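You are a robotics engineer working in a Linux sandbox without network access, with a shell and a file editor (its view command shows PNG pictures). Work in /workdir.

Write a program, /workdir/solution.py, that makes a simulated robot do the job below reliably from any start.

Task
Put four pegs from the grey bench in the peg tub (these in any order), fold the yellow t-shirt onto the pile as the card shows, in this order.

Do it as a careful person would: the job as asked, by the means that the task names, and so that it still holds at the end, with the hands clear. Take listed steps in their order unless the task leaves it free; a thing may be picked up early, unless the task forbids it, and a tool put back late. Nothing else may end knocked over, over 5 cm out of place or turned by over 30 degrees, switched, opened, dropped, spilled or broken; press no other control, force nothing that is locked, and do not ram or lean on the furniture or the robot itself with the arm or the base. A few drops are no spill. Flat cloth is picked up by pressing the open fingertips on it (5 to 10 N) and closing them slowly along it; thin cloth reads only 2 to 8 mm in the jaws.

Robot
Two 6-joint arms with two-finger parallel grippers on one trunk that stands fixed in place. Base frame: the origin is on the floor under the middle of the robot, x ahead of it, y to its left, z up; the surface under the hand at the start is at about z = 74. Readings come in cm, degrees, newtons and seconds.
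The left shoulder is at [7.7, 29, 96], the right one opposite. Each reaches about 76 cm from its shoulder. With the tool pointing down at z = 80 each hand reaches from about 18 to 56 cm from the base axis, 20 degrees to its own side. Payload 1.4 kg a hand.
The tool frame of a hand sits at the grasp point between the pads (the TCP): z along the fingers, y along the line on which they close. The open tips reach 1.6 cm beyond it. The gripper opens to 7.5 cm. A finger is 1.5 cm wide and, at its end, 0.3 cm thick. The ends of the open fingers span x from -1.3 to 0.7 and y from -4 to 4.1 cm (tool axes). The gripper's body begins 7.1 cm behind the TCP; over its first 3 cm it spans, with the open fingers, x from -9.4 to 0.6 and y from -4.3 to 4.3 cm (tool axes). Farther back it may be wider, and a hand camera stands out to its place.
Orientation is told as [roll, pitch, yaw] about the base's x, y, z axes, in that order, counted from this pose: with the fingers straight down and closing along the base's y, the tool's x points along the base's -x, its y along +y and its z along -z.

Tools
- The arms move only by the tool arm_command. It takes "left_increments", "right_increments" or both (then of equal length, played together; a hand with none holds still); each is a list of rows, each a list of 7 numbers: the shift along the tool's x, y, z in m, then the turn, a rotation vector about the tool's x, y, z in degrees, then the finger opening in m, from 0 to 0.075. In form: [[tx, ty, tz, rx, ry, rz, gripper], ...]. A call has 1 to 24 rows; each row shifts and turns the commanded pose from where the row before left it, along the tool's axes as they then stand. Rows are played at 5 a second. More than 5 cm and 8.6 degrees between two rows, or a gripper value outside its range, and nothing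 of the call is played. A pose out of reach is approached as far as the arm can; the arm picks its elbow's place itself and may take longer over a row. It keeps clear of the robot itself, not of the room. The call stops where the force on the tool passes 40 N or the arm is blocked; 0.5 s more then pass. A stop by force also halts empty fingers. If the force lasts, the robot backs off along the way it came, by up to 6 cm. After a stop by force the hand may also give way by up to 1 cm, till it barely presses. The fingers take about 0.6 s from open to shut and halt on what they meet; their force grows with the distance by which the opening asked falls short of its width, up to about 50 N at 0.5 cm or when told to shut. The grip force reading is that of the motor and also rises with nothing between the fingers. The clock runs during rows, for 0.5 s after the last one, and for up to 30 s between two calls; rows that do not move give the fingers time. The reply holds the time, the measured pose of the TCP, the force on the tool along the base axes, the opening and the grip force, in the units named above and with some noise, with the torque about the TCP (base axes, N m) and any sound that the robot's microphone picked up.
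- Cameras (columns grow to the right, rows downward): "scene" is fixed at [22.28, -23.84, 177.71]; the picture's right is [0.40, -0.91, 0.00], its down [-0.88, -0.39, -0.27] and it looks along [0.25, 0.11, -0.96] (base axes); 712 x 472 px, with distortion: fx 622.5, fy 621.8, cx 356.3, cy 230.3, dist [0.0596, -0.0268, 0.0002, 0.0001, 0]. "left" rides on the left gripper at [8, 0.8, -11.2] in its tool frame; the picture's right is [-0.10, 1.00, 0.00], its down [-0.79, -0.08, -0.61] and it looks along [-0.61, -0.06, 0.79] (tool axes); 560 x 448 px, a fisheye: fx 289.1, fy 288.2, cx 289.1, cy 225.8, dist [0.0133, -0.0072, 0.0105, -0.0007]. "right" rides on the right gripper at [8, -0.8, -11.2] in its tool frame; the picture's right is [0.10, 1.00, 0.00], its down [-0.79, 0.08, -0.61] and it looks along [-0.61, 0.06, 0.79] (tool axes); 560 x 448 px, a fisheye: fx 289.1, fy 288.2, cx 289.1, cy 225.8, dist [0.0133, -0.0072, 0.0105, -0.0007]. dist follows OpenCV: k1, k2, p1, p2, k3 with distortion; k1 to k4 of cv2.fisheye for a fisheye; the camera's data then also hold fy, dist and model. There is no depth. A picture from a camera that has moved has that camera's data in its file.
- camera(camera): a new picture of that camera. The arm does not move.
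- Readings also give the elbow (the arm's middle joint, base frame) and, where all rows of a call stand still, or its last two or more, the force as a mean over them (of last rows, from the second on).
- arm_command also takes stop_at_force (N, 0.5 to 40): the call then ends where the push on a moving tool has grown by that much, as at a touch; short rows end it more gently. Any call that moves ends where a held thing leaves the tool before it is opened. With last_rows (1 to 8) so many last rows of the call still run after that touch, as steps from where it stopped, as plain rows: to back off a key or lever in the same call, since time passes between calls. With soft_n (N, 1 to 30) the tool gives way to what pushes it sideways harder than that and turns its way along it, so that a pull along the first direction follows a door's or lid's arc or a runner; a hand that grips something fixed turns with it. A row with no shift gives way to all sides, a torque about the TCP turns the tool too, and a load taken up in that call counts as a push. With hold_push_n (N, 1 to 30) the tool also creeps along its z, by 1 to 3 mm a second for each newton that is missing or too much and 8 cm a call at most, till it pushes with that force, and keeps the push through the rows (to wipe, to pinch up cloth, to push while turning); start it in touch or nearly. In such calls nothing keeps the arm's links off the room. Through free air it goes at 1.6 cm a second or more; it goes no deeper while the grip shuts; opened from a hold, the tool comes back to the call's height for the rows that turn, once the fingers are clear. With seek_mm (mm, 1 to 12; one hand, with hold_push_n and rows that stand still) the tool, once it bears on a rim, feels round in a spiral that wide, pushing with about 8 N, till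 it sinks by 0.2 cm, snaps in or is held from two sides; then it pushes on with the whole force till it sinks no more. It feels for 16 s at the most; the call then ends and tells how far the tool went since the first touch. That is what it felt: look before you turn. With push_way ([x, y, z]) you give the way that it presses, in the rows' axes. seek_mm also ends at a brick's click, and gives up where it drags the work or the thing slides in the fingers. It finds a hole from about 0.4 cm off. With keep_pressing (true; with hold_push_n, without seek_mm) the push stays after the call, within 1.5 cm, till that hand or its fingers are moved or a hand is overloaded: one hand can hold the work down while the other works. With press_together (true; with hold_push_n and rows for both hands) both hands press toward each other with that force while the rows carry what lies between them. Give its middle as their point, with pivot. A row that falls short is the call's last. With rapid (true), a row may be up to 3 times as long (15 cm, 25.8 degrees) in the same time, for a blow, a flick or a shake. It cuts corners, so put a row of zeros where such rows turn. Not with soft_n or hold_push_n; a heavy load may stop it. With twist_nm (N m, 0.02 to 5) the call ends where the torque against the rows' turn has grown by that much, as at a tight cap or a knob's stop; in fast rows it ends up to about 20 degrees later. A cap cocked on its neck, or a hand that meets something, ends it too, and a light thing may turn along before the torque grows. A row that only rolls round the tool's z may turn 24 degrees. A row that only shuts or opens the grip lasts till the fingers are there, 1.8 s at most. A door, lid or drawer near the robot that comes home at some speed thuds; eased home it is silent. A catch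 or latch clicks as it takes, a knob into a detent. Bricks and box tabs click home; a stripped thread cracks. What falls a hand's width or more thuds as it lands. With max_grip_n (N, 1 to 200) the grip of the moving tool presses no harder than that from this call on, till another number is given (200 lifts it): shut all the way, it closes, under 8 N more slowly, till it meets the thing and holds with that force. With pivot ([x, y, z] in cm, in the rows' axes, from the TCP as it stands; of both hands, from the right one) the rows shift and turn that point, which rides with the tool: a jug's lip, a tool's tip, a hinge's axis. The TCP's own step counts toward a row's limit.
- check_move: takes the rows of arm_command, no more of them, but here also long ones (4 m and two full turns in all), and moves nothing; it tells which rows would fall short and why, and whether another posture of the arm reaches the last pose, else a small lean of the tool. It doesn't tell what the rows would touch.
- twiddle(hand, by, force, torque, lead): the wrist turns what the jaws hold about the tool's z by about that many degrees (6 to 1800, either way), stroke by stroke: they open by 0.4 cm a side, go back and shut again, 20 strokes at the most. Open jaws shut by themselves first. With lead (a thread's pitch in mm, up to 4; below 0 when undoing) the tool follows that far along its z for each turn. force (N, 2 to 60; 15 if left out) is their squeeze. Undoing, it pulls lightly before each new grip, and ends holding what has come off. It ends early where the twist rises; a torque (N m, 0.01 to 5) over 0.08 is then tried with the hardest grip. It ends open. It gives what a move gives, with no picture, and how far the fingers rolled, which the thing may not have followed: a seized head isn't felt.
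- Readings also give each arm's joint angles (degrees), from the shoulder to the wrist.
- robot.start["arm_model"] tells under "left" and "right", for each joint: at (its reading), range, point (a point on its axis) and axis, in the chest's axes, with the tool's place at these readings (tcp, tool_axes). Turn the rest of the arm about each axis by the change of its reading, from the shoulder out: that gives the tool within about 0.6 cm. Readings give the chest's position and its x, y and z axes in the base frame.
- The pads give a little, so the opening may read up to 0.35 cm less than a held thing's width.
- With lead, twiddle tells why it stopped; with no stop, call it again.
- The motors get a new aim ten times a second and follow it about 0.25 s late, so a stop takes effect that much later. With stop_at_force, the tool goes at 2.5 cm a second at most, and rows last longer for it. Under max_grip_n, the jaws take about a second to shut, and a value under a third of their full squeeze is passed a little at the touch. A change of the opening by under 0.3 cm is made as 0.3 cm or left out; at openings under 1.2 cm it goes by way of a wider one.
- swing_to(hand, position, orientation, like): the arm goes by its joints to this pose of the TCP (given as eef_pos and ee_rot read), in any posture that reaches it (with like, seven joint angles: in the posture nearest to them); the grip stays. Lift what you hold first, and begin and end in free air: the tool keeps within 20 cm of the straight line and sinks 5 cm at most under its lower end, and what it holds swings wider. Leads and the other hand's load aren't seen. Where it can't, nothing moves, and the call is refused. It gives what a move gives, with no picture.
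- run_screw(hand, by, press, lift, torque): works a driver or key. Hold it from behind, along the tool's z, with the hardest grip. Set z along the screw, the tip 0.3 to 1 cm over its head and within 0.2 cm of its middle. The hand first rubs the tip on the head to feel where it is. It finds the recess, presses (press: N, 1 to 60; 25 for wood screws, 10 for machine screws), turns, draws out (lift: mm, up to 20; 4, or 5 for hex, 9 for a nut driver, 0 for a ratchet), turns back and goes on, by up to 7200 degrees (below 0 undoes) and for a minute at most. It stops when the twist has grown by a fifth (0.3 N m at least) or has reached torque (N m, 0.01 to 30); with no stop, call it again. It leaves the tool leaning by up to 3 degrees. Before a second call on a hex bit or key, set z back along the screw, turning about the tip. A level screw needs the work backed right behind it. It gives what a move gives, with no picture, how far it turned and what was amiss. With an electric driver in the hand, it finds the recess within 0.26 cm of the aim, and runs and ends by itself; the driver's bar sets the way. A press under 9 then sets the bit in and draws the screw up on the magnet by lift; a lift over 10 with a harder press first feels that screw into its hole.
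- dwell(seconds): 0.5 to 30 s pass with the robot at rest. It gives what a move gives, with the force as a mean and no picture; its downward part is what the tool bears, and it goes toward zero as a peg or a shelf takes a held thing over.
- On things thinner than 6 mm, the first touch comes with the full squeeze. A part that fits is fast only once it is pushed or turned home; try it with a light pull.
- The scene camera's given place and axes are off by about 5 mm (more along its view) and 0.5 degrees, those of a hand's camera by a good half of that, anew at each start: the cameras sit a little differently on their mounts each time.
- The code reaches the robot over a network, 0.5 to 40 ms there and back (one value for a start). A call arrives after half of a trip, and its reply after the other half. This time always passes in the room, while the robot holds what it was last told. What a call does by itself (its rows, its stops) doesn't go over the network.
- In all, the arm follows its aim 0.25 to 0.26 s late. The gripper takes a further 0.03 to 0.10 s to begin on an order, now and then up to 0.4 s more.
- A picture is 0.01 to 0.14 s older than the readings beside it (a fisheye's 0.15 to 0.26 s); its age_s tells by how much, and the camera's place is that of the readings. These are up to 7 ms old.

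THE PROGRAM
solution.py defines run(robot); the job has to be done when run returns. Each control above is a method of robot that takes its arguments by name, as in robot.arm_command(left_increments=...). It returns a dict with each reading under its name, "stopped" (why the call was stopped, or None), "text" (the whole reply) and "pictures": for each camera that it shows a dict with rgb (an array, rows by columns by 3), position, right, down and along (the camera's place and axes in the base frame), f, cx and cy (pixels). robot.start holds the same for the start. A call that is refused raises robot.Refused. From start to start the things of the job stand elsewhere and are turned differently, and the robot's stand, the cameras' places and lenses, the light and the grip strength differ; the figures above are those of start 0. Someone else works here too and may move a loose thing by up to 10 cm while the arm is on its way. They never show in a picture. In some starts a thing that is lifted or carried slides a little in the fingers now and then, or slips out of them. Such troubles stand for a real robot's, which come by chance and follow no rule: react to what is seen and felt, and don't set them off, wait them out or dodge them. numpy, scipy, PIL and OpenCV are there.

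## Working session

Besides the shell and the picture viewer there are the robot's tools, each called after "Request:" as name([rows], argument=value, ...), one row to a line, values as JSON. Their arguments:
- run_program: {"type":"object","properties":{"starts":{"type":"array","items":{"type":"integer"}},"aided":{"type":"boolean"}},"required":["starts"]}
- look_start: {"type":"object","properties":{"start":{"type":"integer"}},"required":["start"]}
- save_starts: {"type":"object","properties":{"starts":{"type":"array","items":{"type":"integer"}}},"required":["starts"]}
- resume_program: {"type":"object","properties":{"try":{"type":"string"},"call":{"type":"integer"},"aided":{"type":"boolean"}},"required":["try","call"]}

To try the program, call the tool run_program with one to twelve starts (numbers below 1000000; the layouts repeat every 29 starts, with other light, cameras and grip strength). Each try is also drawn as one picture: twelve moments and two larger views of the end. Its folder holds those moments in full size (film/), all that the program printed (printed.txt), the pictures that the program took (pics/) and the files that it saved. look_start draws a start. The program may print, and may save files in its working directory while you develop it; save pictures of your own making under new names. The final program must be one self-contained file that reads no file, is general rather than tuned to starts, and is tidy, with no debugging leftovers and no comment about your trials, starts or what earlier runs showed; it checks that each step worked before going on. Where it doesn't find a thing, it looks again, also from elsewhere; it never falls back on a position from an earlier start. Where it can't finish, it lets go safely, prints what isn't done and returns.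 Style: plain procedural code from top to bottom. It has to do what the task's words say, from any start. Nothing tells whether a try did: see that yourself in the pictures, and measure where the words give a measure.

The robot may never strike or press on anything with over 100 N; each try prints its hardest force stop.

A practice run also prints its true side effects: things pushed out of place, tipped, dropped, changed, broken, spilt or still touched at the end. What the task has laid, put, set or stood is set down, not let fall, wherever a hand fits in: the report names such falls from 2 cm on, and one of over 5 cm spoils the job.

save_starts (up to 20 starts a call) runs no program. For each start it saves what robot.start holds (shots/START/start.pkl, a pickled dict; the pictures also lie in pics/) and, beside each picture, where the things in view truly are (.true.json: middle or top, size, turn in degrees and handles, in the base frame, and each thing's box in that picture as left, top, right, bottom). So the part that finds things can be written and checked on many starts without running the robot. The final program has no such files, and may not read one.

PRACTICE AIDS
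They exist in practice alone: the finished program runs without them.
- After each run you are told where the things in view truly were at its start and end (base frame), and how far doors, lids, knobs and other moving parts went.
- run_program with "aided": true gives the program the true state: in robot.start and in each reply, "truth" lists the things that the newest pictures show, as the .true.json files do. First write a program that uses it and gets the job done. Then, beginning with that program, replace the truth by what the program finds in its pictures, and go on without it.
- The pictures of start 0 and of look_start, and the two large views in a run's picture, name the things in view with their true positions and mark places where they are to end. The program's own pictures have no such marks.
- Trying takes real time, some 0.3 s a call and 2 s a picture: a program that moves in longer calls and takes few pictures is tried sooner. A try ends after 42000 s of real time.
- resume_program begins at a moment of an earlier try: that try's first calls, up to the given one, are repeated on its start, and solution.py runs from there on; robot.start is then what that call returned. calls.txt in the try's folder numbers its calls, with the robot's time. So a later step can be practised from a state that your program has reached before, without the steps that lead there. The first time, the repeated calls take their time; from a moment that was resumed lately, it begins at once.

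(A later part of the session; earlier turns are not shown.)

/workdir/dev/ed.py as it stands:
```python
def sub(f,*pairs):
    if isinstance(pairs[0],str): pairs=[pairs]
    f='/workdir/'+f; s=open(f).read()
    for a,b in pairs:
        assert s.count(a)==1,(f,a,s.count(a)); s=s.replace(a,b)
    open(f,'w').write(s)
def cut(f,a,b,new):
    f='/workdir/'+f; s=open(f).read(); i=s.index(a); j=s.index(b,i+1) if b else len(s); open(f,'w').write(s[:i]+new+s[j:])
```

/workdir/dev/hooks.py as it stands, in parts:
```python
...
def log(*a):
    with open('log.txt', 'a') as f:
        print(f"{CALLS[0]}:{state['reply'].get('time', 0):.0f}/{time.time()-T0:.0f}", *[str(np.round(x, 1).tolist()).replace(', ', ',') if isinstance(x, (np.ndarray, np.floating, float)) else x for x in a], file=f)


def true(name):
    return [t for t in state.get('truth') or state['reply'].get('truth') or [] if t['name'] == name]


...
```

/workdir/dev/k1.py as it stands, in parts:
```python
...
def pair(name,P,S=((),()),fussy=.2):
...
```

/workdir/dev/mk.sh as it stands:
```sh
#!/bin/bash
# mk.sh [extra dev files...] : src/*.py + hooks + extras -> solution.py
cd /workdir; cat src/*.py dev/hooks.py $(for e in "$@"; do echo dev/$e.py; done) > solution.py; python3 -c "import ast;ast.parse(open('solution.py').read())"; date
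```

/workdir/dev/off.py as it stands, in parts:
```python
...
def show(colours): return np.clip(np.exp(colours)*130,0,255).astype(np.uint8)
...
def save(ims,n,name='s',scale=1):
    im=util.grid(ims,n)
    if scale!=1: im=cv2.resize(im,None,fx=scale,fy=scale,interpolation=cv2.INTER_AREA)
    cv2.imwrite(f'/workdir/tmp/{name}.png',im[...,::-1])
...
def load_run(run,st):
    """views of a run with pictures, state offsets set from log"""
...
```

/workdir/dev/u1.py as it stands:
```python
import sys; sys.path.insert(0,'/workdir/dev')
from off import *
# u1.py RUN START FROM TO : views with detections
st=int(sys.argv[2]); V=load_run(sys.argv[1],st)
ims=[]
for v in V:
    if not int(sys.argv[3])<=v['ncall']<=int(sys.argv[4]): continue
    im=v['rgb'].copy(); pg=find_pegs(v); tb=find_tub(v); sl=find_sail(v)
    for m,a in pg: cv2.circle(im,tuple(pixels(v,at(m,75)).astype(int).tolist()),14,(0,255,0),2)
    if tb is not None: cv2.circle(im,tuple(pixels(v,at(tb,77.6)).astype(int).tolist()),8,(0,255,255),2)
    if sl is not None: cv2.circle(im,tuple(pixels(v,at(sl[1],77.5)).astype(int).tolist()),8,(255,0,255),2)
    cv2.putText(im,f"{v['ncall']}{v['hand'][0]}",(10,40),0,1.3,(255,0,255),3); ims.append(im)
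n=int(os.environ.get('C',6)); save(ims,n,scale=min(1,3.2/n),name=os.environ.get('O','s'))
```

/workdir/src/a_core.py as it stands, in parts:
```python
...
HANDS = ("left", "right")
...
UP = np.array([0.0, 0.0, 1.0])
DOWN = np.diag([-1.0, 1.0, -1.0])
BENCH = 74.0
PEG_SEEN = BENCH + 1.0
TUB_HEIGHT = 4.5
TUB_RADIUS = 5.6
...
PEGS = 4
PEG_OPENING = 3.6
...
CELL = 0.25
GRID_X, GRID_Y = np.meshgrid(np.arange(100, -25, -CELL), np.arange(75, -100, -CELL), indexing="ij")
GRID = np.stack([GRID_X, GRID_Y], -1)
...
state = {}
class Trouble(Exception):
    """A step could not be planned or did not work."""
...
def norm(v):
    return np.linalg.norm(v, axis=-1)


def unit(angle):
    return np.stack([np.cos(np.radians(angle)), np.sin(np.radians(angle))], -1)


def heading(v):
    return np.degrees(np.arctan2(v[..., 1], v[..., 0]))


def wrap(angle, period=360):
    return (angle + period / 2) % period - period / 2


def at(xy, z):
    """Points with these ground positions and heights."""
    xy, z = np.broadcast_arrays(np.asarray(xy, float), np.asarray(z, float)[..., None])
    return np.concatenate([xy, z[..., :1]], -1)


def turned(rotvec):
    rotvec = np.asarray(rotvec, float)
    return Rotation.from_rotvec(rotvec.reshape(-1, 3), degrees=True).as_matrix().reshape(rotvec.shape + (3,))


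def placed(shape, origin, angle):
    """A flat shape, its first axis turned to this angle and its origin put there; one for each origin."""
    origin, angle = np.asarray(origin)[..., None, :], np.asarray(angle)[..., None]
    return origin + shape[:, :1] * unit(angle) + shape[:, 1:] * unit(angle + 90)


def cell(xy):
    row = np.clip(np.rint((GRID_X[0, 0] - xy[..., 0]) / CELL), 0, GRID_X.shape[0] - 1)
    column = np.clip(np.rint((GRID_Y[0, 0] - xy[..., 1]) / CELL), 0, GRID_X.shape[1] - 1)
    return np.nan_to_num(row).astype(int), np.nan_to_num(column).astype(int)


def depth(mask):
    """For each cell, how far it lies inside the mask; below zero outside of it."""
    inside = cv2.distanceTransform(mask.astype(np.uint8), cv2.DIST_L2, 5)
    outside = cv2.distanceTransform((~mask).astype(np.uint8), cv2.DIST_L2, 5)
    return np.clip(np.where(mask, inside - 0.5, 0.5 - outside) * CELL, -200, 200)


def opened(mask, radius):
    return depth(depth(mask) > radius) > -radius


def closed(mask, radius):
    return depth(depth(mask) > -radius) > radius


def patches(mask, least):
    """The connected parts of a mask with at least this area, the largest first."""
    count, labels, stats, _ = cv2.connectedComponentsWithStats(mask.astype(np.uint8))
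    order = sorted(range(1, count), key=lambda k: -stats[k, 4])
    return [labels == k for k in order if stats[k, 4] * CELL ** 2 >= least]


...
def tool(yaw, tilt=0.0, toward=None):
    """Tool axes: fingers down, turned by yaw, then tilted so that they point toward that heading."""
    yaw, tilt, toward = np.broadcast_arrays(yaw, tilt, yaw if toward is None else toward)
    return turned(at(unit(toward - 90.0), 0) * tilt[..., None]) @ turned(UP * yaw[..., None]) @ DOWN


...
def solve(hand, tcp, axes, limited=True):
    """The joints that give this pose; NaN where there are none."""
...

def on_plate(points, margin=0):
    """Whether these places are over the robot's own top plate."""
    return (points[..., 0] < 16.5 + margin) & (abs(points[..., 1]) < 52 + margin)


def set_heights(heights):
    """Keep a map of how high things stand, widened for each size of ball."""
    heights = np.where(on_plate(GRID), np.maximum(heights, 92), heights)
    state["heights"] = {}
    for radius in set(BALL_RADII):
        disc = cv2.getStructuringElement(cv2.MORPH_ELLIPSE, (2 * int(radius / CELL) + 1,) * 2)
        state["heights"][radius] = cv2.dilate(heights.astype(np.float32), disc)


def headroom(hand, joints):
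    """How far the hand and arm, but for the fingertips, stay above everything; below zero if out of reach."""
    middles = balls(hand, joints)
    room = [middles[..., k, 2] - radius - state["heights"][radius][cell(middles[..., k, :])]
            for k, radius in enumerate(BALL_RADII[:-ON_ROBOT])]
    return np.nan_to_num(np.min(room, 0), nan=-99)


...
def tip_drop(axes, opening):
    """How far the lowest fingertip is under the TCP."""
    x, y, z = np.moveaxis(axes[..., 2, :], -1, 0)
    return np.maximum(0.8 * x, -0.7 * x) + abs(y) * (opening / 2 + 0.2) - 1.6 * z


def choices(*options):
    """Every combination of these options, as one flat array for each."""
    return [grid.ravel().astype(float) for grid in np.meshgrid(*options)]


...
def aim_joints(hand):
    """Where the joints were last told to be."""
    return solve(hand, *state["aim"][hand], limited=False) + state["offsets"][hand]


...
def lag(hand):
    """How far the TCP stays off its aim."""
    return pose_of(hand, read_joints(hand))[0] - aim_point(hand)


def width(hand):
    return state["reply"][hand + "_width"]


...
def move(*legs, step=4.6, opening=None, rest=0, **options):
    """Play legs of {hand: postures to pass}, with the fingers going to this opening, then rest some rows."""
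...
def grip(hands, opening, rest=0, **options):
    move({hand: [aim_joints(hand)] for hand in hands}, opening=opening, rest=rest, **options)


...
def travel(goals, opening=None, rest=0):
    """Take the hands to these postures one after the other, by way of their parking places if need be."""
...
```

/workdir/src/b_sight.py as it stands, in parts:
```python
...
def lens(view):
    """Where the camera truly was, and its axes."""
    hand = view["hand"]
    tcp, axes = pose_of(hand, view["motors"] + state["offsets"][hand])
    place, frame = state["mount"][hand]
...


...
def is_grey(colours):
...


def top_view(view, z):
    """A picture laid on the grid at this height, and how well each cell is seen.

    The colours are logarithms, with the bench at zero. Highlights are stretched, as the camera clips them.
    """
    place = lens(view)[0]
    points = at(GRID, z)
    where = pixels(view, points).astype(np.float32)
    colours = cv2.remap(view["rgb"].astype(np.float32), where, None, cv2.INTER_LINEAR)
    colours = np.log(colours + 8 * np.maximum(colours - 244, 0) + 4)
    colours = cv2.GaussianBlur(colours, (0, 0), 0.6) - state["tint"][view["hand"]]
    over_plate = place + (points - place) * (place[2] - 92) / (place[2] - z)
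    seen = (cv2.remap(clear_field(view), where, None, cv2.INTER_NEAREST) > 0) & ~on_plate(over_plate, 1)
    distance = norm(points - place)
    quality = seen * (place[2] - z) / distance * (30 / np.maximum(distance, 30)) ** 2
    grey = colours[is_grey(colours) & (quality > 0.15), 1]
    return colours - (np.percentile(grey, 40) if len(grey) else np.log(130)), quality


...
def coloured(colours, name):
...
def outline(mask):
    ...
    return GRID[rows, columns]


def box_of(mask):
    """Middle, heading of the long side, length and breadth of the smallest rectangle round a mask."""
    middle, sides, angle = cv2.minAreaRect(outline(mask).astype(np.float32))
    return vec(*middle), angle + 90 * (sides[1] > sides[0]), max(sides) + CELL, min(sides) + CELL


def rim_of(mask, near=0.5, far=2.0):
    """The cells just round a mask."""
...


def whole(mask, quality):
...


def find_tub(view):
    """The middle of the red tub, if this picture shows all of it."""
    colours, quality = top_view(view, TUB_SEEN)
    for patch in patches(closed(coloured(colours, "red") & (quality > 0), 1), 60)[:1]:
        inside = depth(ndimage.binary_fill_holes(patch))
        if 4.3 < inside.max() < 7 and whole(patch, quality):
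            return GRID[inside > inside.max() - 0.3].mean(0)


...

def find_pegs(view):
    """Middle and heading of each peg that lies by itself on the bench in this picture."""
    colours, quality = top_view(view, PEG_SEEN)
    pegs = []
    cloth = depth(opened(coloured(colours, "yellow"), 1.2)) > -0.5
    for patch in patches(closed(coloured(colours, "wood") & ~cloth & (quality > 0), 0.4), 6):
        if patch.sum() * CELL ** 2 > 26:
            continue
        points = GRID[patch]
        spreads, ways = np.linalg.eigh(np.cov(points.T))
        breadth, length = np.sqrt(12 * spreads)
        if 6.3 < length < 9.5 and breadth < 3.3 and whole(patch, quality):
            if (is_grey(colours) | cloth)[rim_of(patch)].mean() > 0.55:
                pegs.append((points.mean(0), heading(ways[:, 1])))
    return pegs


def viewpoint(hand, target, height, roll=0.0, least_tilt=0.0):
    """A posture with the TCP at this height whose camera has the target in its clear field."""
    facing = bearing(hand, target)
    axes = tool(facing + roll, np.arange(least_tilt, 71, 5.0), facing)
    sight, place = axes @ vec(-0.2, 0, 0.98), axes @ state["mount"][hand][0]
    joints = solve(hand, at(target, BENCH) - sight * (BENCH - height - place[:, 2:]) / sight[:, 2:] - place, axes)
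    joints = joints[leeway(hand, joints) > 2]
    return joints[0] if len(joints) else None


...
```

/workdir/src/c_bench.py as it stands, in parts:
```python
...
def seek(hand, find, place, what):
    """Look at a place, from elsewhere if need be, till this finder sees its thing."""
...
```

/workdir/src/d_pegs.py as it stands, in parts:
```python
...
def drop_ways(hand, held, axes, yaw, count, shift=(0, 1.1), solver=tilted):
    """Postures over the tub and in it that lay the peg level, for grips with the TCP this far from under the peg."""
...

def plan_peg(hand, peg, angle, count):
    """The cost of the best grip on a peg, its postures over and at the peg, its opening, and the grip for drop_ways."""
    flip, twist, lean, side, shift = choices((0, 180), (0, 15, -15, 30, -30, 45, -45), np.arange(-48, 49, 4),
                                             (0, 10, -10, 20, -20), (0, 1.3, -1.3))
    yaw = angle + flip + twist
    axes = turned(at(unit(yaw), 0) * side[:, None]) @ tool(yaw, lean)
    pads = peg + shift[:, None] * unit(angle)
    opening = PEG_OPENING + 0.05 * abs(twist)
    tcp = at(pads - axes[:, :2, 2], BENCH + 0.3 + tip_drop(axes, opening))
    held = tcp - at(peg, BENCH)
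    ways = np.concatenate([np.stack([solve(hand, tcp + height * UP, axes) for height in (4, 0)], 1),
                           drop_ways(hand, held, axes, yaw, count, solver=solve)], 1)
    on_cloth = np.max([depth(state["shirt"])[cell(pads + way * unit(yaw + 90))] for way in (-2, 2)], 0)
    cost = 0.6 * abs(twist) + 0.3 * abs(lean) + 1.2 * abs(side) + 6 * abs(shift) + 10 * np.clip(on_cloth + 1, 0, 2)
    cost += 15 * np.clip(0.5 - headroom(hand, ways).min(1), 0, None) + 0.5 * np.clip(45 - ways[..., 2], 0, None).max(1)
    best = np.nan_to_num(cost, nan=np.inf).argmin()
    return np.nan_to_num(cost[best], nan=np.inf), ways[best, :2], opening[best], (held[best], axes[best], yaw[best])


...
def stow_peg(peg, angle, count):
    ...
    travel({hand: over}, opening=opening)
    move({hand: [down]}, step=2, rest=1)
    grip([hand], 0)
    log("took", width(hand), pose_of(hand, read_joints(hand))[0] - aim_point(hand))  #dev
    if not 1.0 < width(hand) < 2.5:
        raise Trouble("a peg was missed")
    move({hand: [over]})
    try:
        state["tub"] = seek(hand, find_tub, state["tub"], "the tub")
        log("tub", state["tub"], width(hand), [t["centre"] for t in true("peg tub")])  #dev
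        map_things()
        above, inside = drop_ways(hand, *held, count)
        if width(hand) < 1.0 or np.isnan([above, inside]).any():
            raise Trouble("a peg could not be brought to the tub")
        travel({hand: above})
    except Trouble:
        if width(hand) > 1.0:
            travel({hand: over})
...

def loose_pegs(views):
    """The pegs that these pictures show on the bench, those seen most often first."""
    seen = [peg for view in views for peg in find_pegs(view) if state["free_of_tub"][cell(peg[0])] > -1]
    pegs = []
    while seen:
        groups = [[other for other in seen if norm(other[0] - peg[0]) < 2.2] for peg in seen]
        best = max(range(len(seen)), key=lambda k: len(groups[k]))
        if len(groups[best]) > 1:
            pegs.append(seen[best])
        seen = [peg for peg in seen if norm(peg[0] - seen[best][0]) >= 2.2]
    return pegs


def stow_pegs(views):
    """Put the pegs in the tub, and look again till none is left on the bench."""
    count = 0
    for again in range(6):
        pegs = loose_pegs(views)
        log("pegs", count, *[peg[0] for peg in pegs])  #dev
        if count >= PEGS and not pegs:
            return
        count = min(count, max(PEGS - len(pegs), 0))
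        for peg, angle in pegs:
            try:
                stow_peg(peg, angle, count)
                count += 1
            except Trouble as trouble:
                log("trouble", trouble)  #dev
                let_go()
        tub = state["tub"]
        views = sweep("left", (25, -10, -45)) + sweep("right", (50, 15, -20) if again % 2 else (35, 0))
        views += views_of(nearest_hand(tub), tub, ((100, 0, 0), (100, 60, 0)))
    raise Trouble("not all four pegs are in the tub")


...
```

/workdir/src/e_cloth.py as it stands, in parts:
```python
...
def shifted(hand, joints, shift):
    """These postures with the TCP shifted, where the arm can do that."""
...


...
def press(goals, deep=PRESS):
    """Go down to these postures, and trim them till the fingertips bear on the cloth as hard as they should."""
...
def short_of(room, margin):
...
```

View /workdir/tmp/s.png

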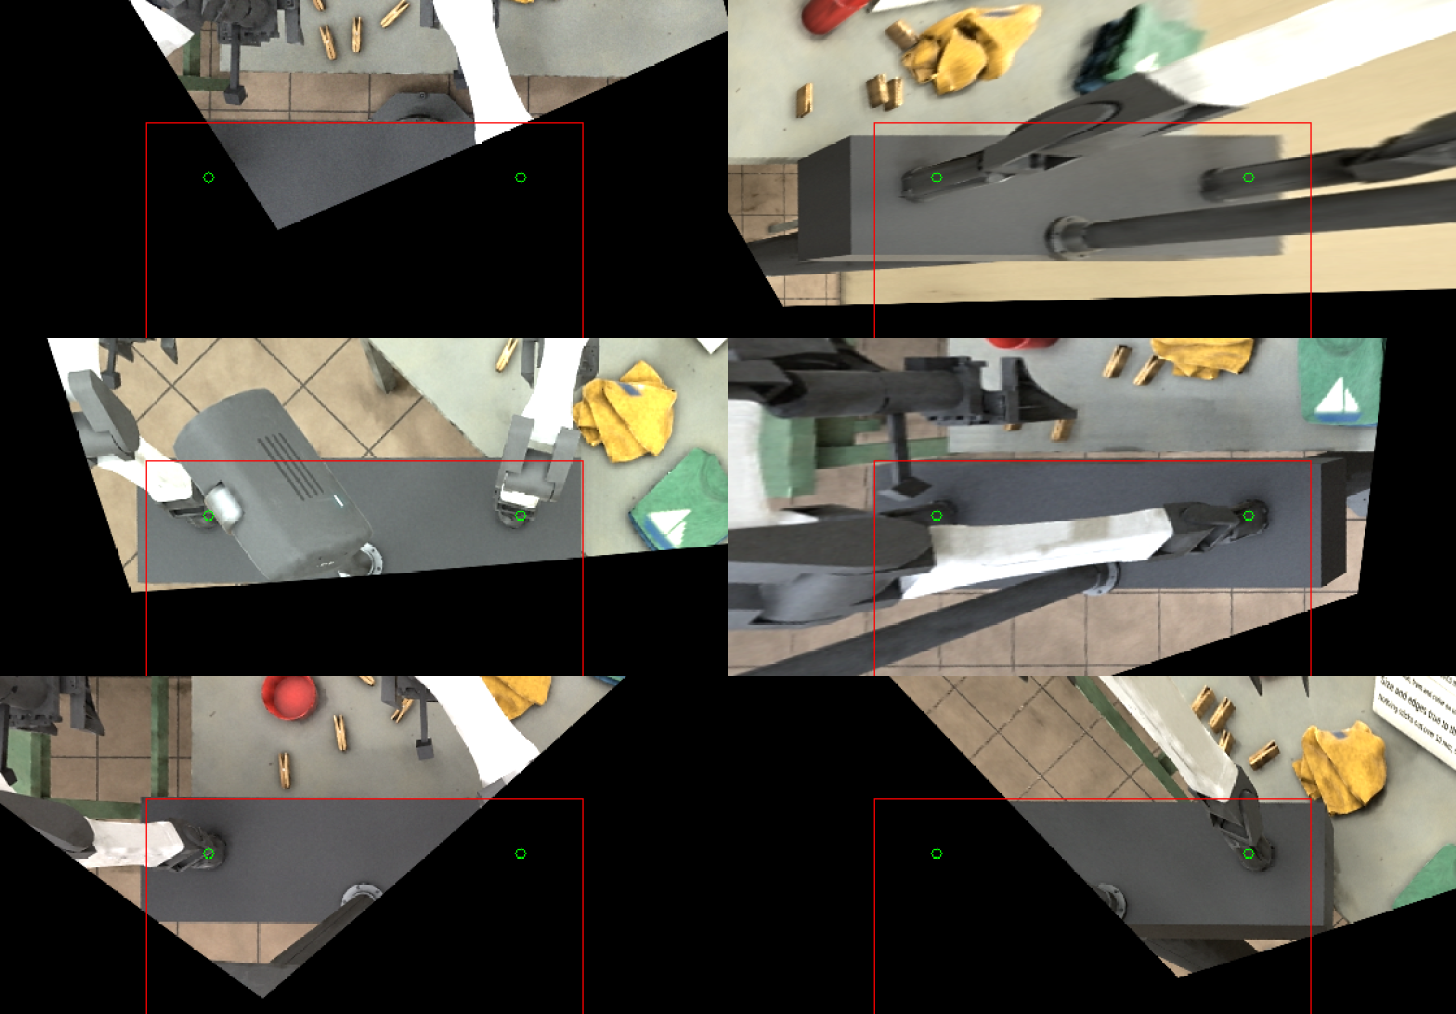

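```bash
cd /workdir && python3 - <<'E'
import sys; sys.path.insert(0,'dev')
from ed import *
cut('src/a_core.py','def on_plate(','def set_heights','''def on_plate(points, half_width):
    """Whether these places are over the robot's own top plate."""
    return (points[..., 0] < 16.5) & (abs(points[..., 1]) < half_width)


''')
sub('src/a_core.py','np.where(on_plate(GRID), np.maximum(heights, 92), heights)','np.where(on_plate(GRID, 52), np.maximum(heights, PLATE + 6), heights)')
sub('src/a_core.py','BENCH = 74.0\n','BENCH = 74.0\nPLATE = 86.0\n')
sub('src/b_sight.py','(place[2] - 92) / (place[2] - z)','(place[2] - PLATE) / (place[2] - z) - (1.5, 0, 0)')
sub('src/b_sight.py','~on_plate(over_plate, 1)','~on_plate(over_plate, 45)')
sub('src/b_sight.py','''def box_of(mask):''','''def covered(corners):
    """The cells inside the convex outline of these points."""
    rows, columns = cell(corners)
    hull = cv2.convexHull(np.stack([columns, rows], 1).astype(np.int32))
    return cv2.fillPoly(np.zeros(GRID_X.shape, np.uint8), [hull], 1) > 0


def box_of(mask):''')
sub('src/b_sight.py','''        inside = depth(ndimage.binary_fill_holes(patch))
''','''        inside = depth(covered(outline(patch)))
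''')
cut('src/b_sight.py','def find_pegs(','def viewpoint','''def slab_of(points):
    """Middle and heading of a patch, and how far its length and breadth are off a peg's."""
    spreads, ways = np.linalg.eigh(np.cov(points.T))
    return points.mean(0), heading(ways[:, 1]), abs(np.sqrt(12 * spreads) - (2.0, 7.9))


def find_pegs(view):
    """Middle and heading of each peg that lies on the bench in this picture."""
    colours, quality = top_view(view, PEG_SEEN)
    pegs = []
    cloth = depth(opened(coloured(colours, "yellow"), 1.2)) > -0.5
    for patch in patches(closed(coloured(colours, "wood") & ~cloth & (quality > 0), 0.4), 6):
        area, points = patch.sum() * CELL ** 2, GRID[patch]
        if area < 55 and whole(patch, quality) and (is_grey(colours) | cloth)[rim_of(patch)].mean() > 0.55:
            slabs = [slab_of(points)]
            if area > 21 and slabs[0][2].max() > 1.6:
                along = points @ unit(np.arange(0, 180, 10)).T
                halves = [half for share in (44, 50, 56) for half in (along > np.percentile(along, share, axis=0)).T]
                slabs = min(([slab_of(points[half]), slab_of(points[~half])] for half in halves),
                            key=lambda pair: norm(np.r_[pair[0][2], pair[1][2]]))
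            if all((off < (1.3, 1.6)).all() for _, _, off in slabs):
                pegs += [(middle, angle) for middle, angle, _ in slabs]
    return pegs


''')
cut('src/d_pegs.py','def plan_peg(','    try:\n        state["tub"] = seek','''def grip_places(pegs):
    """The three best places for the pads on the first of these pegs, clear of the others, and their costs."""
    (peg, angle), *others = pegs
    shift, aside = choices((0, 1.3, -1.3, 2.4, -2.4), (0, 0.7, -0.7))
    pads = placed(np.stack([shift, aside], 1), peg, angle)
    cost = 6 * abs(shift) + 15 * abs(aside)
    tips = placed(np.stack(choices((-0.7, 0.7), (-2, 2)), 1), pads, angle)
    for other in others:
        spine = placed(np.stack(choices(np.linspace(-3.2, 3.2, 9), 0), 1), *other)
        cost += 40 * short_of(norm(tips[:, :, None] - spine).min((1, 2)), 1.6)
    best = np.argsort(cost)[:3]
    return pads[best], cost[best]


def plan_peg(hand, pegs, count):
    """The cost of the best grip on the first peg, postures over and at it, the opening, and the grip for drop_ways."""
    peg, angle = pegs[0]
    flip, twist, lean, side, which = choices((0, 180), (0, 15, -15, 30, -30, 45, -45), np.arange(-48, 49, 4),
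                                             (0, 10, -10, 20, -20), range(3))
    pads, cost = (values[which.astype(int)] for values in grip_places(pegs))
    yaw = angle + flip + twist
    axes = turned(at(unit(yaw), 0) * side[:, None]) @ tool(yaw, lean)
    opening = PEG_OPENING + 0.05 * abs(twist)
    tcp = at(pads - axes[:, :2, 2], BENCH + 0.3 + tip_drop(axes, opening))
    held = tcp - at(peg + ((pads - peg) @ unit(angle + 90))[:, None] * unit(angle + 90), BENCH)
    ways = np.concatenate([np.stack([solve(hand, tcp + height * UP, axes) for height in (4, 0)], 1),
                           drop_ways(hand, held, axes, yaw, count, solver=solve)], 1)
    on_cloth = np.max([depth(state["shirt"])[cell(pads + way * unit(yaw + 90))] for way in (-2, 2)], 0)
    cost += 0.6 * abs(twist) + 0.3 * abs(lean) + 1.2 * abs(side) + 10 * np.clip(on_cloth + 1, 0, 2)
    cost += 15 * short_of(headroom(hand, ways).min(1), 0.5) + 0.5 * short_of(ways[..., 2], 45).max(1)
    best = np.nan_to_num(cost, nan=np.inf).argmin()
    return np.nan_to_num(cost[best], nan=np.inf), ways[best, :2], opening[best], (held[best], axes[best], yaw[best])


def pegs_near(place):
    """A finder for the peg that lies at a place, followed by the others in view."""
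    def find(view):
        pegs = sorted(find_pegs(view), key=lambda peg: norm(peg[0] - place))
        return pegs if pegs and norm(pegs[0][0] - place) < 3 else None
    return find


def stow_peg(peg, count):
    """Take the peg that was seen here and lay it in the tub, which holds so many already."""
    hand = min(HANDS, key=lambda hand: plan_peg(hand, [peg], count)[0])
    pegs = seek(hand, pegs_near(peg[0]), peg[0], "a peg")
    cost, (over, down), opening, held = plan_peg(hand, pegs, count)
    log("peg", hand, *pegs[0], cost, [t["centre"] for t in true("peg") if norm(t["centre"][:2] - peg[0]) < 3])  #dev
    if cost > 190:
        raise Trouble("a peg is out of reach")
    travel({hand: over}, opening=opening)
    move({hand: [down]}, step=2, rest=1)
    grip([hand], 0)
    if width(hand) < 1.0:
        grip([hand], opening)
        press({hand: shifted(hand, down, -1.1 * UP)}, 0.9)
        down = shifted(hand, aim_joints(hand), UP)
        move({hand: [down]})
        grip([hand], 0)
    log("took", width(hand), lag(hand))  #dev
    if not 1.0 < width(hand) < 3.6:
        raise Trouble("a peg was missed")
    move({hand: [over]})
''')
sub('src/d_pegs.py','''        for peg, angle in pegs:
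            try:
                stow_peg(peg, angle, count)''','''        for peg in pegs:
            try:
                stow_peg(peg, count)''')
sub('src/d_pegs.py','norm(other[0] - peg[0]) < 2.2] for peg in seen]','norm(other[0] - peg[0]) < 2] for peg in seen]')
sub('src/d_pegs.py','norm(peg[0] - seen[best][0]) >= 2.2]','norm(peg[0] - seen[best][0]) >= 2]')
E
O=s2 C=4 python3 dev/u1.py 027 94 128 150;  O=s3 C=5 python3 dev/u1.py 027 97 116 136; O=s1 C=6 python3 dev/u1.py 027 91 0 50; python3 - <<'E'
import cv2,numpy as np
I=[cv2.imread(f'/workdir/tmp/s{k}.png') for k in (1,2,3)]; W=1400
cv2.imwrite('/workdir/tmp/s.png',np.vstack([cv2.resize(i,(W,int(i.shape[0]*W/i.shape[1]))) for i in I]))
E
```

```text
(no output)
```

View /workdir/tmp/s.png

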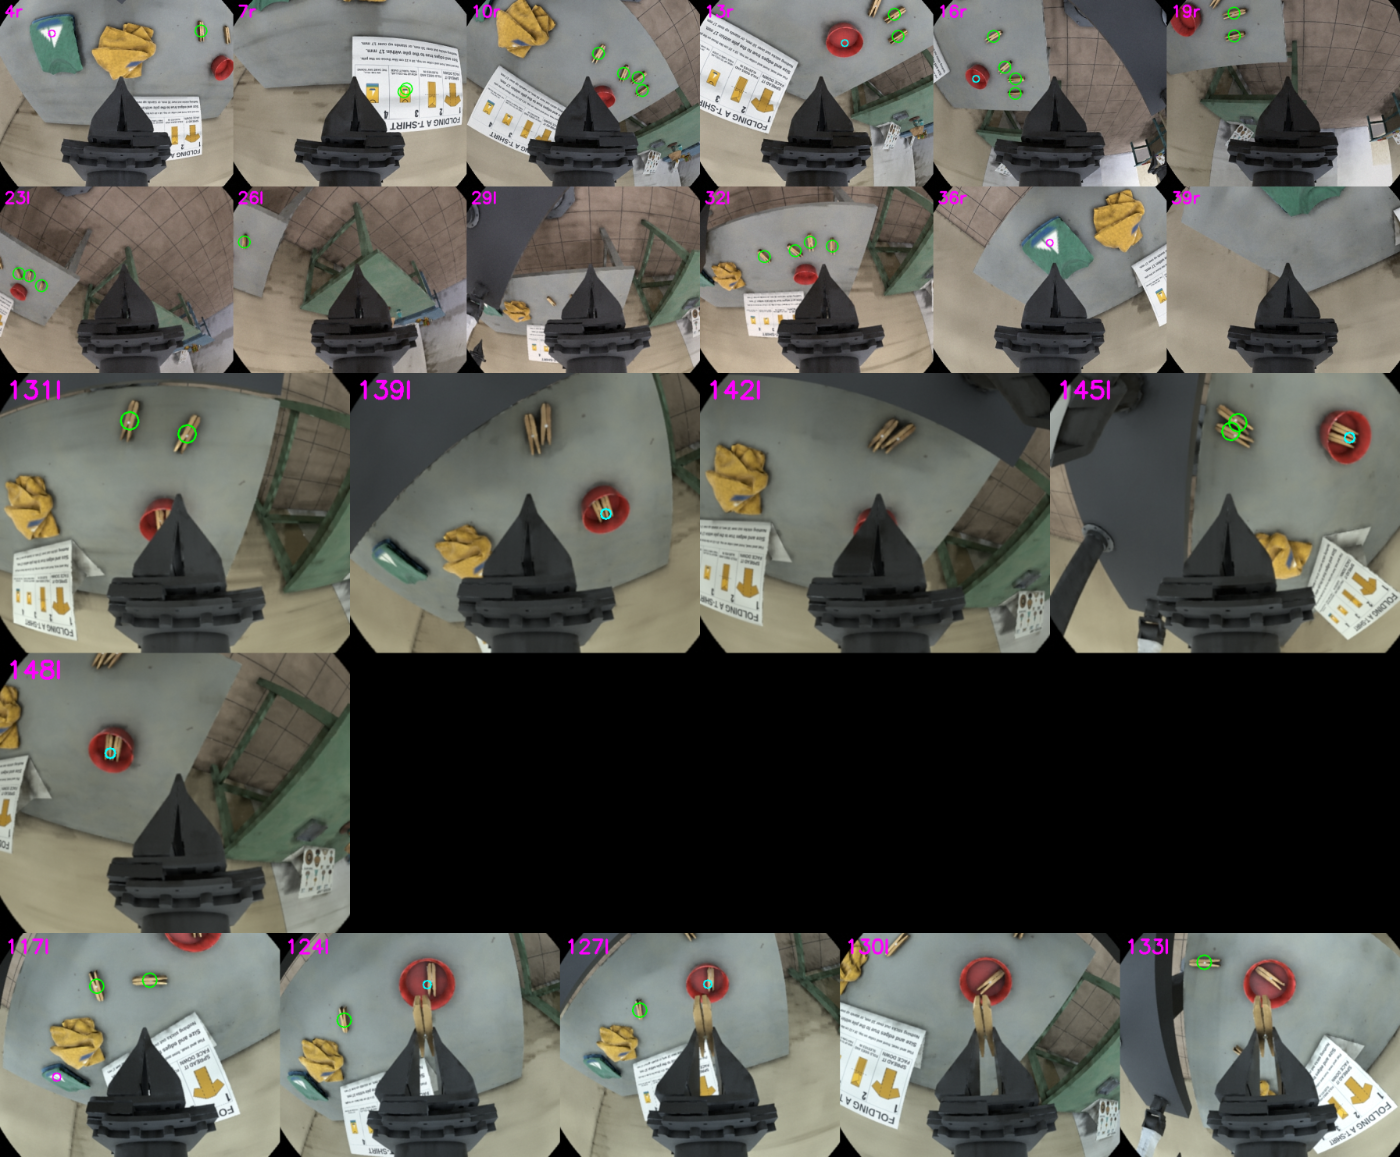

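```bash
cd /workdir && python3 - <<'E'
import sys; sys.path.insert(0,'dev')
from ed import *
sub('src/b_sight.py','''def find_pegs(view):
    """Middle and heading of each peg that lies on the bench in this picture."""''','''def find_pegs(view, pairs=False):
    """Middle and heading of each peg that lies on the bench in this picture: by itself, or also against another."""''')
sub('src/b_sight.py','''    cloth = depth(opened(coloured(colours, "yellow"), 1.2)) > -0.5
''','''    cloth = depth(sum(patches(opened(coloured(colours, "yellow"), 1.2), 55 * pairs), 0 * quality) > 0) > -0.5
''')
sub('src/b_sight.py','if area > 21 and slabs','if pairs and area > 21 and slabs')
sub('src/d_pegs.py','sorted(find_pegs(view), key','sorted(find_pegs(view, pairs=True), key')
sub('src/d_pegs.py','''    seen = [peg for view in views for peg in find_pegs(view) if state["free_of_tub"][cell(peg[0])] > -1]
''','''    seen = [peg for view in views for peg in find_pegs(view, pairs=True) if state["free_of_tub"][cell(peg[0])] > -1]
''')
E
cat > dev/u8.py <<'E'
import sys; sys.path.insert(0,'/workdir/dev')
from off import *
from multiprocessing import Pool
def one(st):
    V=load_run('027',st); ok=bad=miss=0; B=[]; P=[]
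    for v in V[:75]:
        T=[t for t in v['truth'] or [] if t['name']=='peg']
        a=find_pegs(v,True); b=find_pegs(v)
        for m,an in a:
            t=min(T,key=lambda t:norm(m-t['centre'][:2]),default=None)
            if t and norm(m-t['centre'][:2])<4:
                ok+=1
                if not any(norm(m-x[0])<.5 for x in b): P.append((v['ncall'],(m-t['centre'][:2]).round(1).tolist(),round(wrap(an-t['yaw'],180))))
            else: B.append((v['ncall'],m.round().tolist()))
    return st,ok,'pairs',P,'false',B
for r in Pool(2).map(one,(87,89,90,93,94,95,96,98)): print(*r)
E
python3 dev/u8.py | cut -c1-500
```

```text
87 73 pairs [] false [(13, [96.0, 3.0]), (13, [98.0, 2.0]), (204, [96.0, 2.0]), (204, [98.0, -0.0]), (211, [98.0, -20.0]), (211, [96.0, -21.0])]
89 66 pairs [] false [(13, [97.0, -1.0]), (13, [98.0, -3.0]), (88, [51.0, -18.0]), (202, [97.0, -2.0]), (202, [98.0, -4.0])]
90 68 pairs [(29, [-1.6, 1.3], 12), (29, [0.3, 0.9], 24), (75, [-1.2, 1.7], 0), (75, [-1.5, -0.1], 3)] false [(13, [97.0, 11.0]), (13, [98.0, 9.0]), (13, [57.0, -6.0]), (16, [57.0, -8.0]), (32, [56.0, -7.0]), (32, [58.0, -9.0]), (38, [57.0, -7.0]), (38, [56.0, -9.0]), (50, [56.0, -7.0]), (50, [57.0, -10.0]), (57, [96.0, 5.0]), (57, [95.0, 3.0]), (72, [57.0, -8.0]), (131, [56.0, -7.0]), (131, [58.0, -9.0]), (141, [56.0, -7.0]), (141, [57.0, -11.0]), (158, [56.0, -7.0]), (158, [57.0, -11.0]), (165
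93 60 pairs [(76, [-1.8, 1.7], -4), (76, [-1.7, -0.4], -6), (86, [-0.9, -0.8], -10), (86, [-1.5, -2.8], -10)] false [(13, [60.0, -6.0]), (67, [66.0, -13.0]), (67, [64.0, -12.0]), (79, [65.0, -12.0]), (79, [60.0, -6.0]), (181, [66.0, -12.0]), (181, [64.0, -13.0])]
94 67 pairs [(75, [0.0, 0.5], -11), (75, [-1.8, -0.4], -13), (81, [-0.6, 2.4], -10), (81, [-1.2, 0.1], -11), (84, [-0.4, 1.3], -5), (84, [-1.2, -0.5], -3), (145, [-0.1, -0.8], -11), (145, [-1.5, 0.4], -16), (208, [-0.3, -0.1], -8), (208, [-0.9, -0.0], -7), (249, [-0.3, 0.2], -8), (249, [-1.0, 0.2], -9)] false [(69, [51.0, -7.0]), (69, [48.0, -6.0]), (170, [97.0, -28.0]), (170, [97.0, -30.0]), (180, [80.0, -21.0]), (224, [80.0, -21.0]), (252, [97.0, -28.0]), (252, [97.0, -31.0])]
95 73 pairs [(78, [0.1, 1.7], -10), (78, [-0.7, -0.5], -14), (78, [-0.1, 1.4], -6), (78, [-0.8, -0.8], -6), (81, [0.4, 1.3], -5), (81, [-0.7, -0.2], -4)] false [(66, [53.0, -19.0]), (66, [55.0, -21.0]), (75, [56.0, -18.0])]
96 74 pairs [] false [(13, [96.0, -64.0]), (13, [97.0, -68.0]), (16, [52.0, -31.0]), (16, [49.0, -31.0]), (99, [95.0, -25.0]), (99, [96.0, -28.0]), (99, [95.0, -41.0]), (99, [97.0, -44.0]), (139, [95.0, -41.0]), (139, [97.0, -44.0]), (190, [52.0, -31.0]), (190, [49.0, -31.0]), (246, [52.0, -32.0]), (246, [49.0, -30.0]), (252, [52.0, -31.0]), (252, [49.0, -31.0]), (255, [96.0, -56.0]), (255, [97.0, -60.0])]
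98 59 pairs [] false [(10, [51.0, -2.0]), (10, [45.0, 4.0]), (26, [95.0, 7.0]), (26, [97.0, 4.0]), (32, [97.0, 21.0]), (32, [97.0, 18.0]), (41, [50.0, -2.0]), (41, [50.0, -6.0]), (41, [50.0, -14.0]), (41, [42.0, -16.0]), (66, [52.0, -3.0]), (66, [49.0, -3.0]), (69, [51.0, -2.0]), (69, [51.0, -6.0]), (181, [45.0, 4.0]), (188, [96.0, 15.0]), (188, [96.0, 13.0])]
```

```bash
cd /workdir && python3 - <<'E'
import sys; sys.path.insert(0,'dev')
from ed import *
cut('src/b_sight.py','def find_pegs(','def viewpoint','''def find_pegs(view, pairs=False):
    """Middle and heading of each peg that lies on the bench in this picture: by itself, or else against another."""
    colours, quality = top_view(view, PEG_SEEN)
    pegs = []
    cloth = depth(state["shirt"] if pairs else opened(coloured(colours, "yellow"), 1.2)) > -0.5
    for patch in patches(closed(coloured(colours, "wood") & ~cloth & (quality > 0), 0.4), 26 if pairs else 6):
        if patch.sum() * CELL ** 2 > (55 if pairs else 26) or not whole(patch, quality):
            continue
        points = GRID[patch]
        slabs = [slab_of(points)]
        if pairs:
            along = points @ unit(np.arange(0, 180, 10)).T
            halves = [half for share in (44, 50, 56) for half in (along > np.percentile(along, share, axis=0)).T]
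            slabs = min(([slab_of(points[half]), slab_of(points[~half])] for half in halves),
                        key=lambda pair: norm(np.r_[pair[0][2], pair[1][2]]))
        bare = (is_grey(colours) | cloth)[rim_of(patch)].mean()
        if bare > 0.55 and all((off < (1.3, 1.6)).all() for _, _, off in slabs):
            pegs += [(middle, angle) for middle, angle, _ in slabs]
    return pegs


''')
sub('src/d_pegs.py','sorted(find_pegs(view, pairs=True), key','sorted(find_pegs(view) + find_pegs(view, pairs=True), key')
sub('src/d_pegs.py','def loose_pegs(views):','def loose_pegs(views, pairs):')
sub('src/d_pegs.py','find_pegs(view, pairs=True) if state','find_pegs(view, pairs) if state')
sub('src/d_pegs.py','''        pegs = loose_pegs(views)
''','''        pegs = loose_pegs(views, pairs=False)
        if count < PEGS and not pegs:
            pegs = loose_pegs(views, pairs=True)
''')
E
cat > dev/u8.py <<'E'
import sys; sys.path.insert(0,'/workdir/dev')
from off import *
from multiprocessing import Pool
def one(st):
    V=load_run('027',st); ok=bad=miss=0; B=[]; P=[]
    state['shirt']=pickle.loads(zlib.decompress(open(f'/workdir/runs/027_start{st}/ck_known.pkl','rb').read()))['shirt']
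    for v in V[30:75]:
        T=[t for t in v['truth'] or [] if t['name']=='peg']
        for m,an in find_pegs(v,True):
            t=min(T,key=lambda t:norm(m-t['centre'][:2]),default=None)
            if t and norm(m-t['centre'][:2])<4: P.append((v['ncall'],(m-t['centre'][:2]).round(1).tolist(),round(wrap(an-t['yaw'],180))))
            elif m[0]<76: B.append((v['ncall'],m.round().tolist()))
    return st,ok,'pairs',P,'false',B
for r in Pool(2).map(one,(90,94,96,98)): print(*r)
E
python3 dev/u8.py | cut -c1-500;  dev/mk.sh x2; cd dev; timeout 500 python3 fake.py 12; tail -3 ../tmp/f12/log.txt | cut -c1-200
```

```text
90 0 pairs [(100, [-2.6, 0.6], 0), (100, [-0.0, 1.0], 16)] false []
94 0 pairs [(145, [-0.1, -0.8], -11), (145, [-1.5, 0.4], -16), (208, [-0.3, -0.1], -8), (208, [-0.9, -0.0], -7), (249, [-0.3, 0.2], -8), (249, [-1.0, 0.2], -9)] false [(163, [44.0, -21.0]), (163, [51.0, -17.0]), (173, [42.0, 0.0]), (173, [46.0, -6.0]), (180, [45.0, -21.0]), (180, [51.0, -18.0]), (201, [44.0, -22.0]), (201, [51.0, -17.0]), (224, [45.0, -21.0]), (224, [51.0, -18.0]), (245, [51.0, -17.0]), (245, [44.0, -22.0]), (255, [42.0, 0.0]), (255, [46.0, -6.0])]
96 0 pairs [] false []
98 0 pairs [] false [(181, [42.0, 6.0]), (181, [46.0, -0.0])]
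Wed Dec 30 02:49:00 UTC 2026
12 205
154:161/31 drop [0.0,0.0,-0.0]
194:205/34 pegs 4
194:205/34 checkpoint pegs
```

```bash
cd /workdir && cat > dev/u9.py <<'E'
import sys; sys.path.insert(0,'/workdir/dev')
from off import *
st=94; V=load_run('027',st); state['shirt']=pickle.loads(zlib.decompress(open(f'/workdir/runs/027_start{st}/ck_known.pkl','rb').read()))['shirt']
for view in V:
    if not 135<view['ncall']<230: continue
    colours, quality = top_view(view, PEG_SEEN)
    cloth = depth(state["shirt"]) > -0.5
    for patch in patches(closed(coloured(colours, "wood") & ~cloth & (quality > 0), 0.4), 10):
        points=GRID[patch]
        if norm(points.mean(0)-(22,24))>5: continue
        along = points @ unit(np.arange(0, 180, 10)).T
        halves = [half for share in (44, 50, 56) for half in (along > np.percentile(along, share, axis=0)).T]
        slabs = min(([slab_of(points[half]), slab_of(points[~half])] for half in halves),key=lambda pair: norm(np.r_[pair[0][2], pair[1][2]]))
        log(view['ncall'],patch.sum()/16,whole(patch,quality),is_grey(colours)[rim_of(patch)].mean(),slabs[0][2],slabs[1][2])
E
python3 dev/u9.py
```

```text
139 27.3 False 1.0 [0.2, 0.4] [0.7, 1.3]
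142 27.1 False 1.0 [0.0, 0.7] [0.9, 0.9]
145 31.3 True 1.0 [0.1, 0.3] [0.6, 0.6]
148 13.2 False 1.0 [0.4, 2.6] [0.8, 2.3]
154 23.0 False 1.0 [0.0, 1.7] [0.2, 2.3]
160 15.6 False 1.0 [0.4, 3.3] [0.3, 3.7]
167 43.0 False 1.0 [0.6, 0.4] [0.8, 0.2]
170 32.2 False 0.8 [0.3, 0.4] [0.3, 0.1]
186 14.0 False 1.0 [0.4, 2.5] [0.8, 2.2]
192 21.9 False 1.0 [0.3, 2.2] [0.1, 2.5]
198 16.5 False 1.0 [0.4, 3.6] [0.3, 3.1]
205 41.3 False 1.0 [0.6, 0.1] [0.8, 0.5]
208 37.5 True 1.0 [0.3, 0.3] [0.5, 0.1]
211 41.8 False 1.0 [0.9, 0.5] [0.9, 0.3]
```

```bash
cd /workdir && cat > dev/u9.py <<'E'
import sys; sys.path.insert(0,'/workdir/dev')
from off import *
st=94; V=load_run('027',st); ims=[]
for view in V:
    if view['ncall'] not in (139,142,145,167): continue
    colours, quality = top_view(view, PEG_SEEN); log(lens(view)[0])
    im=show(colours); im[quality<=0.05]//=2; ims.append(im[230:380,130:290])
save(ims,4,scale=2.5)
E
python3 dev/u9.py
```

```text
[16.0, 25.6, 107.4]
[15.4, 19.7, 109.2]
[20.0, 29.8, 109.2]
[19.2, -21.8, 113.7]
```

View /workdir/tmp/s.png

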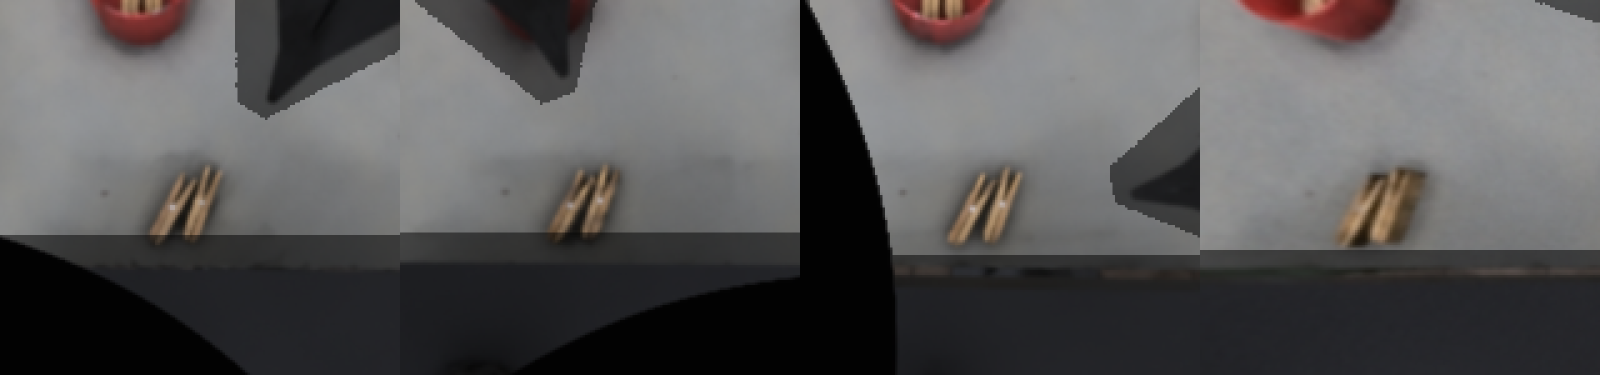

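```bash
cd /workdir && python3 - <<'E'
import sys; sys.path.insert(0,'dev')
from ed import *
sub('src/b_sight.py',' - (1.5, 0, 0)','')
sub('src/b_sight.py','''        bare = (is_grey(colours) | cloth)[rim_of(patch)].mean()
        if bare > 0.55 and all(''','''        bare = (is_grey(colours) | cloth & (not pairs))[rim_of(patch)].mean()
        if bare > (0.75 if pairs else 0.55) and all(''')
E
python3 dev/u8.py | cut -c1-500; dev/mk.sh x2
```

```text
90 0 pairs [] false []
94 0 pairs [(139, [0.1, -0.8], -12), (139, [-1.3, 0.3], -15), (142, [-0.3, -0.4], -6), (142, [-0.6, -0.1], 0), (145, [-0.1, -0.8], -11), (145, [-1.5, 0.4], -16), (167, [-0.5, 0.2], -10), (167, [-1.2, 0.2], -9), (205, [-0.3, -0.1], -9), (205, [-1.1, -0.1], -8), (208, [-0.3, -0.1], -8), (208, [-0.9, -0.0], -7), (249, [-0.3, 0.2], -8), (249, [-1.0, 0.2], -9)] false []
96 0 pairs [] false []
98 0 pairs [] false []
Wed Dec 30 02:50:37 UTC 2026
```

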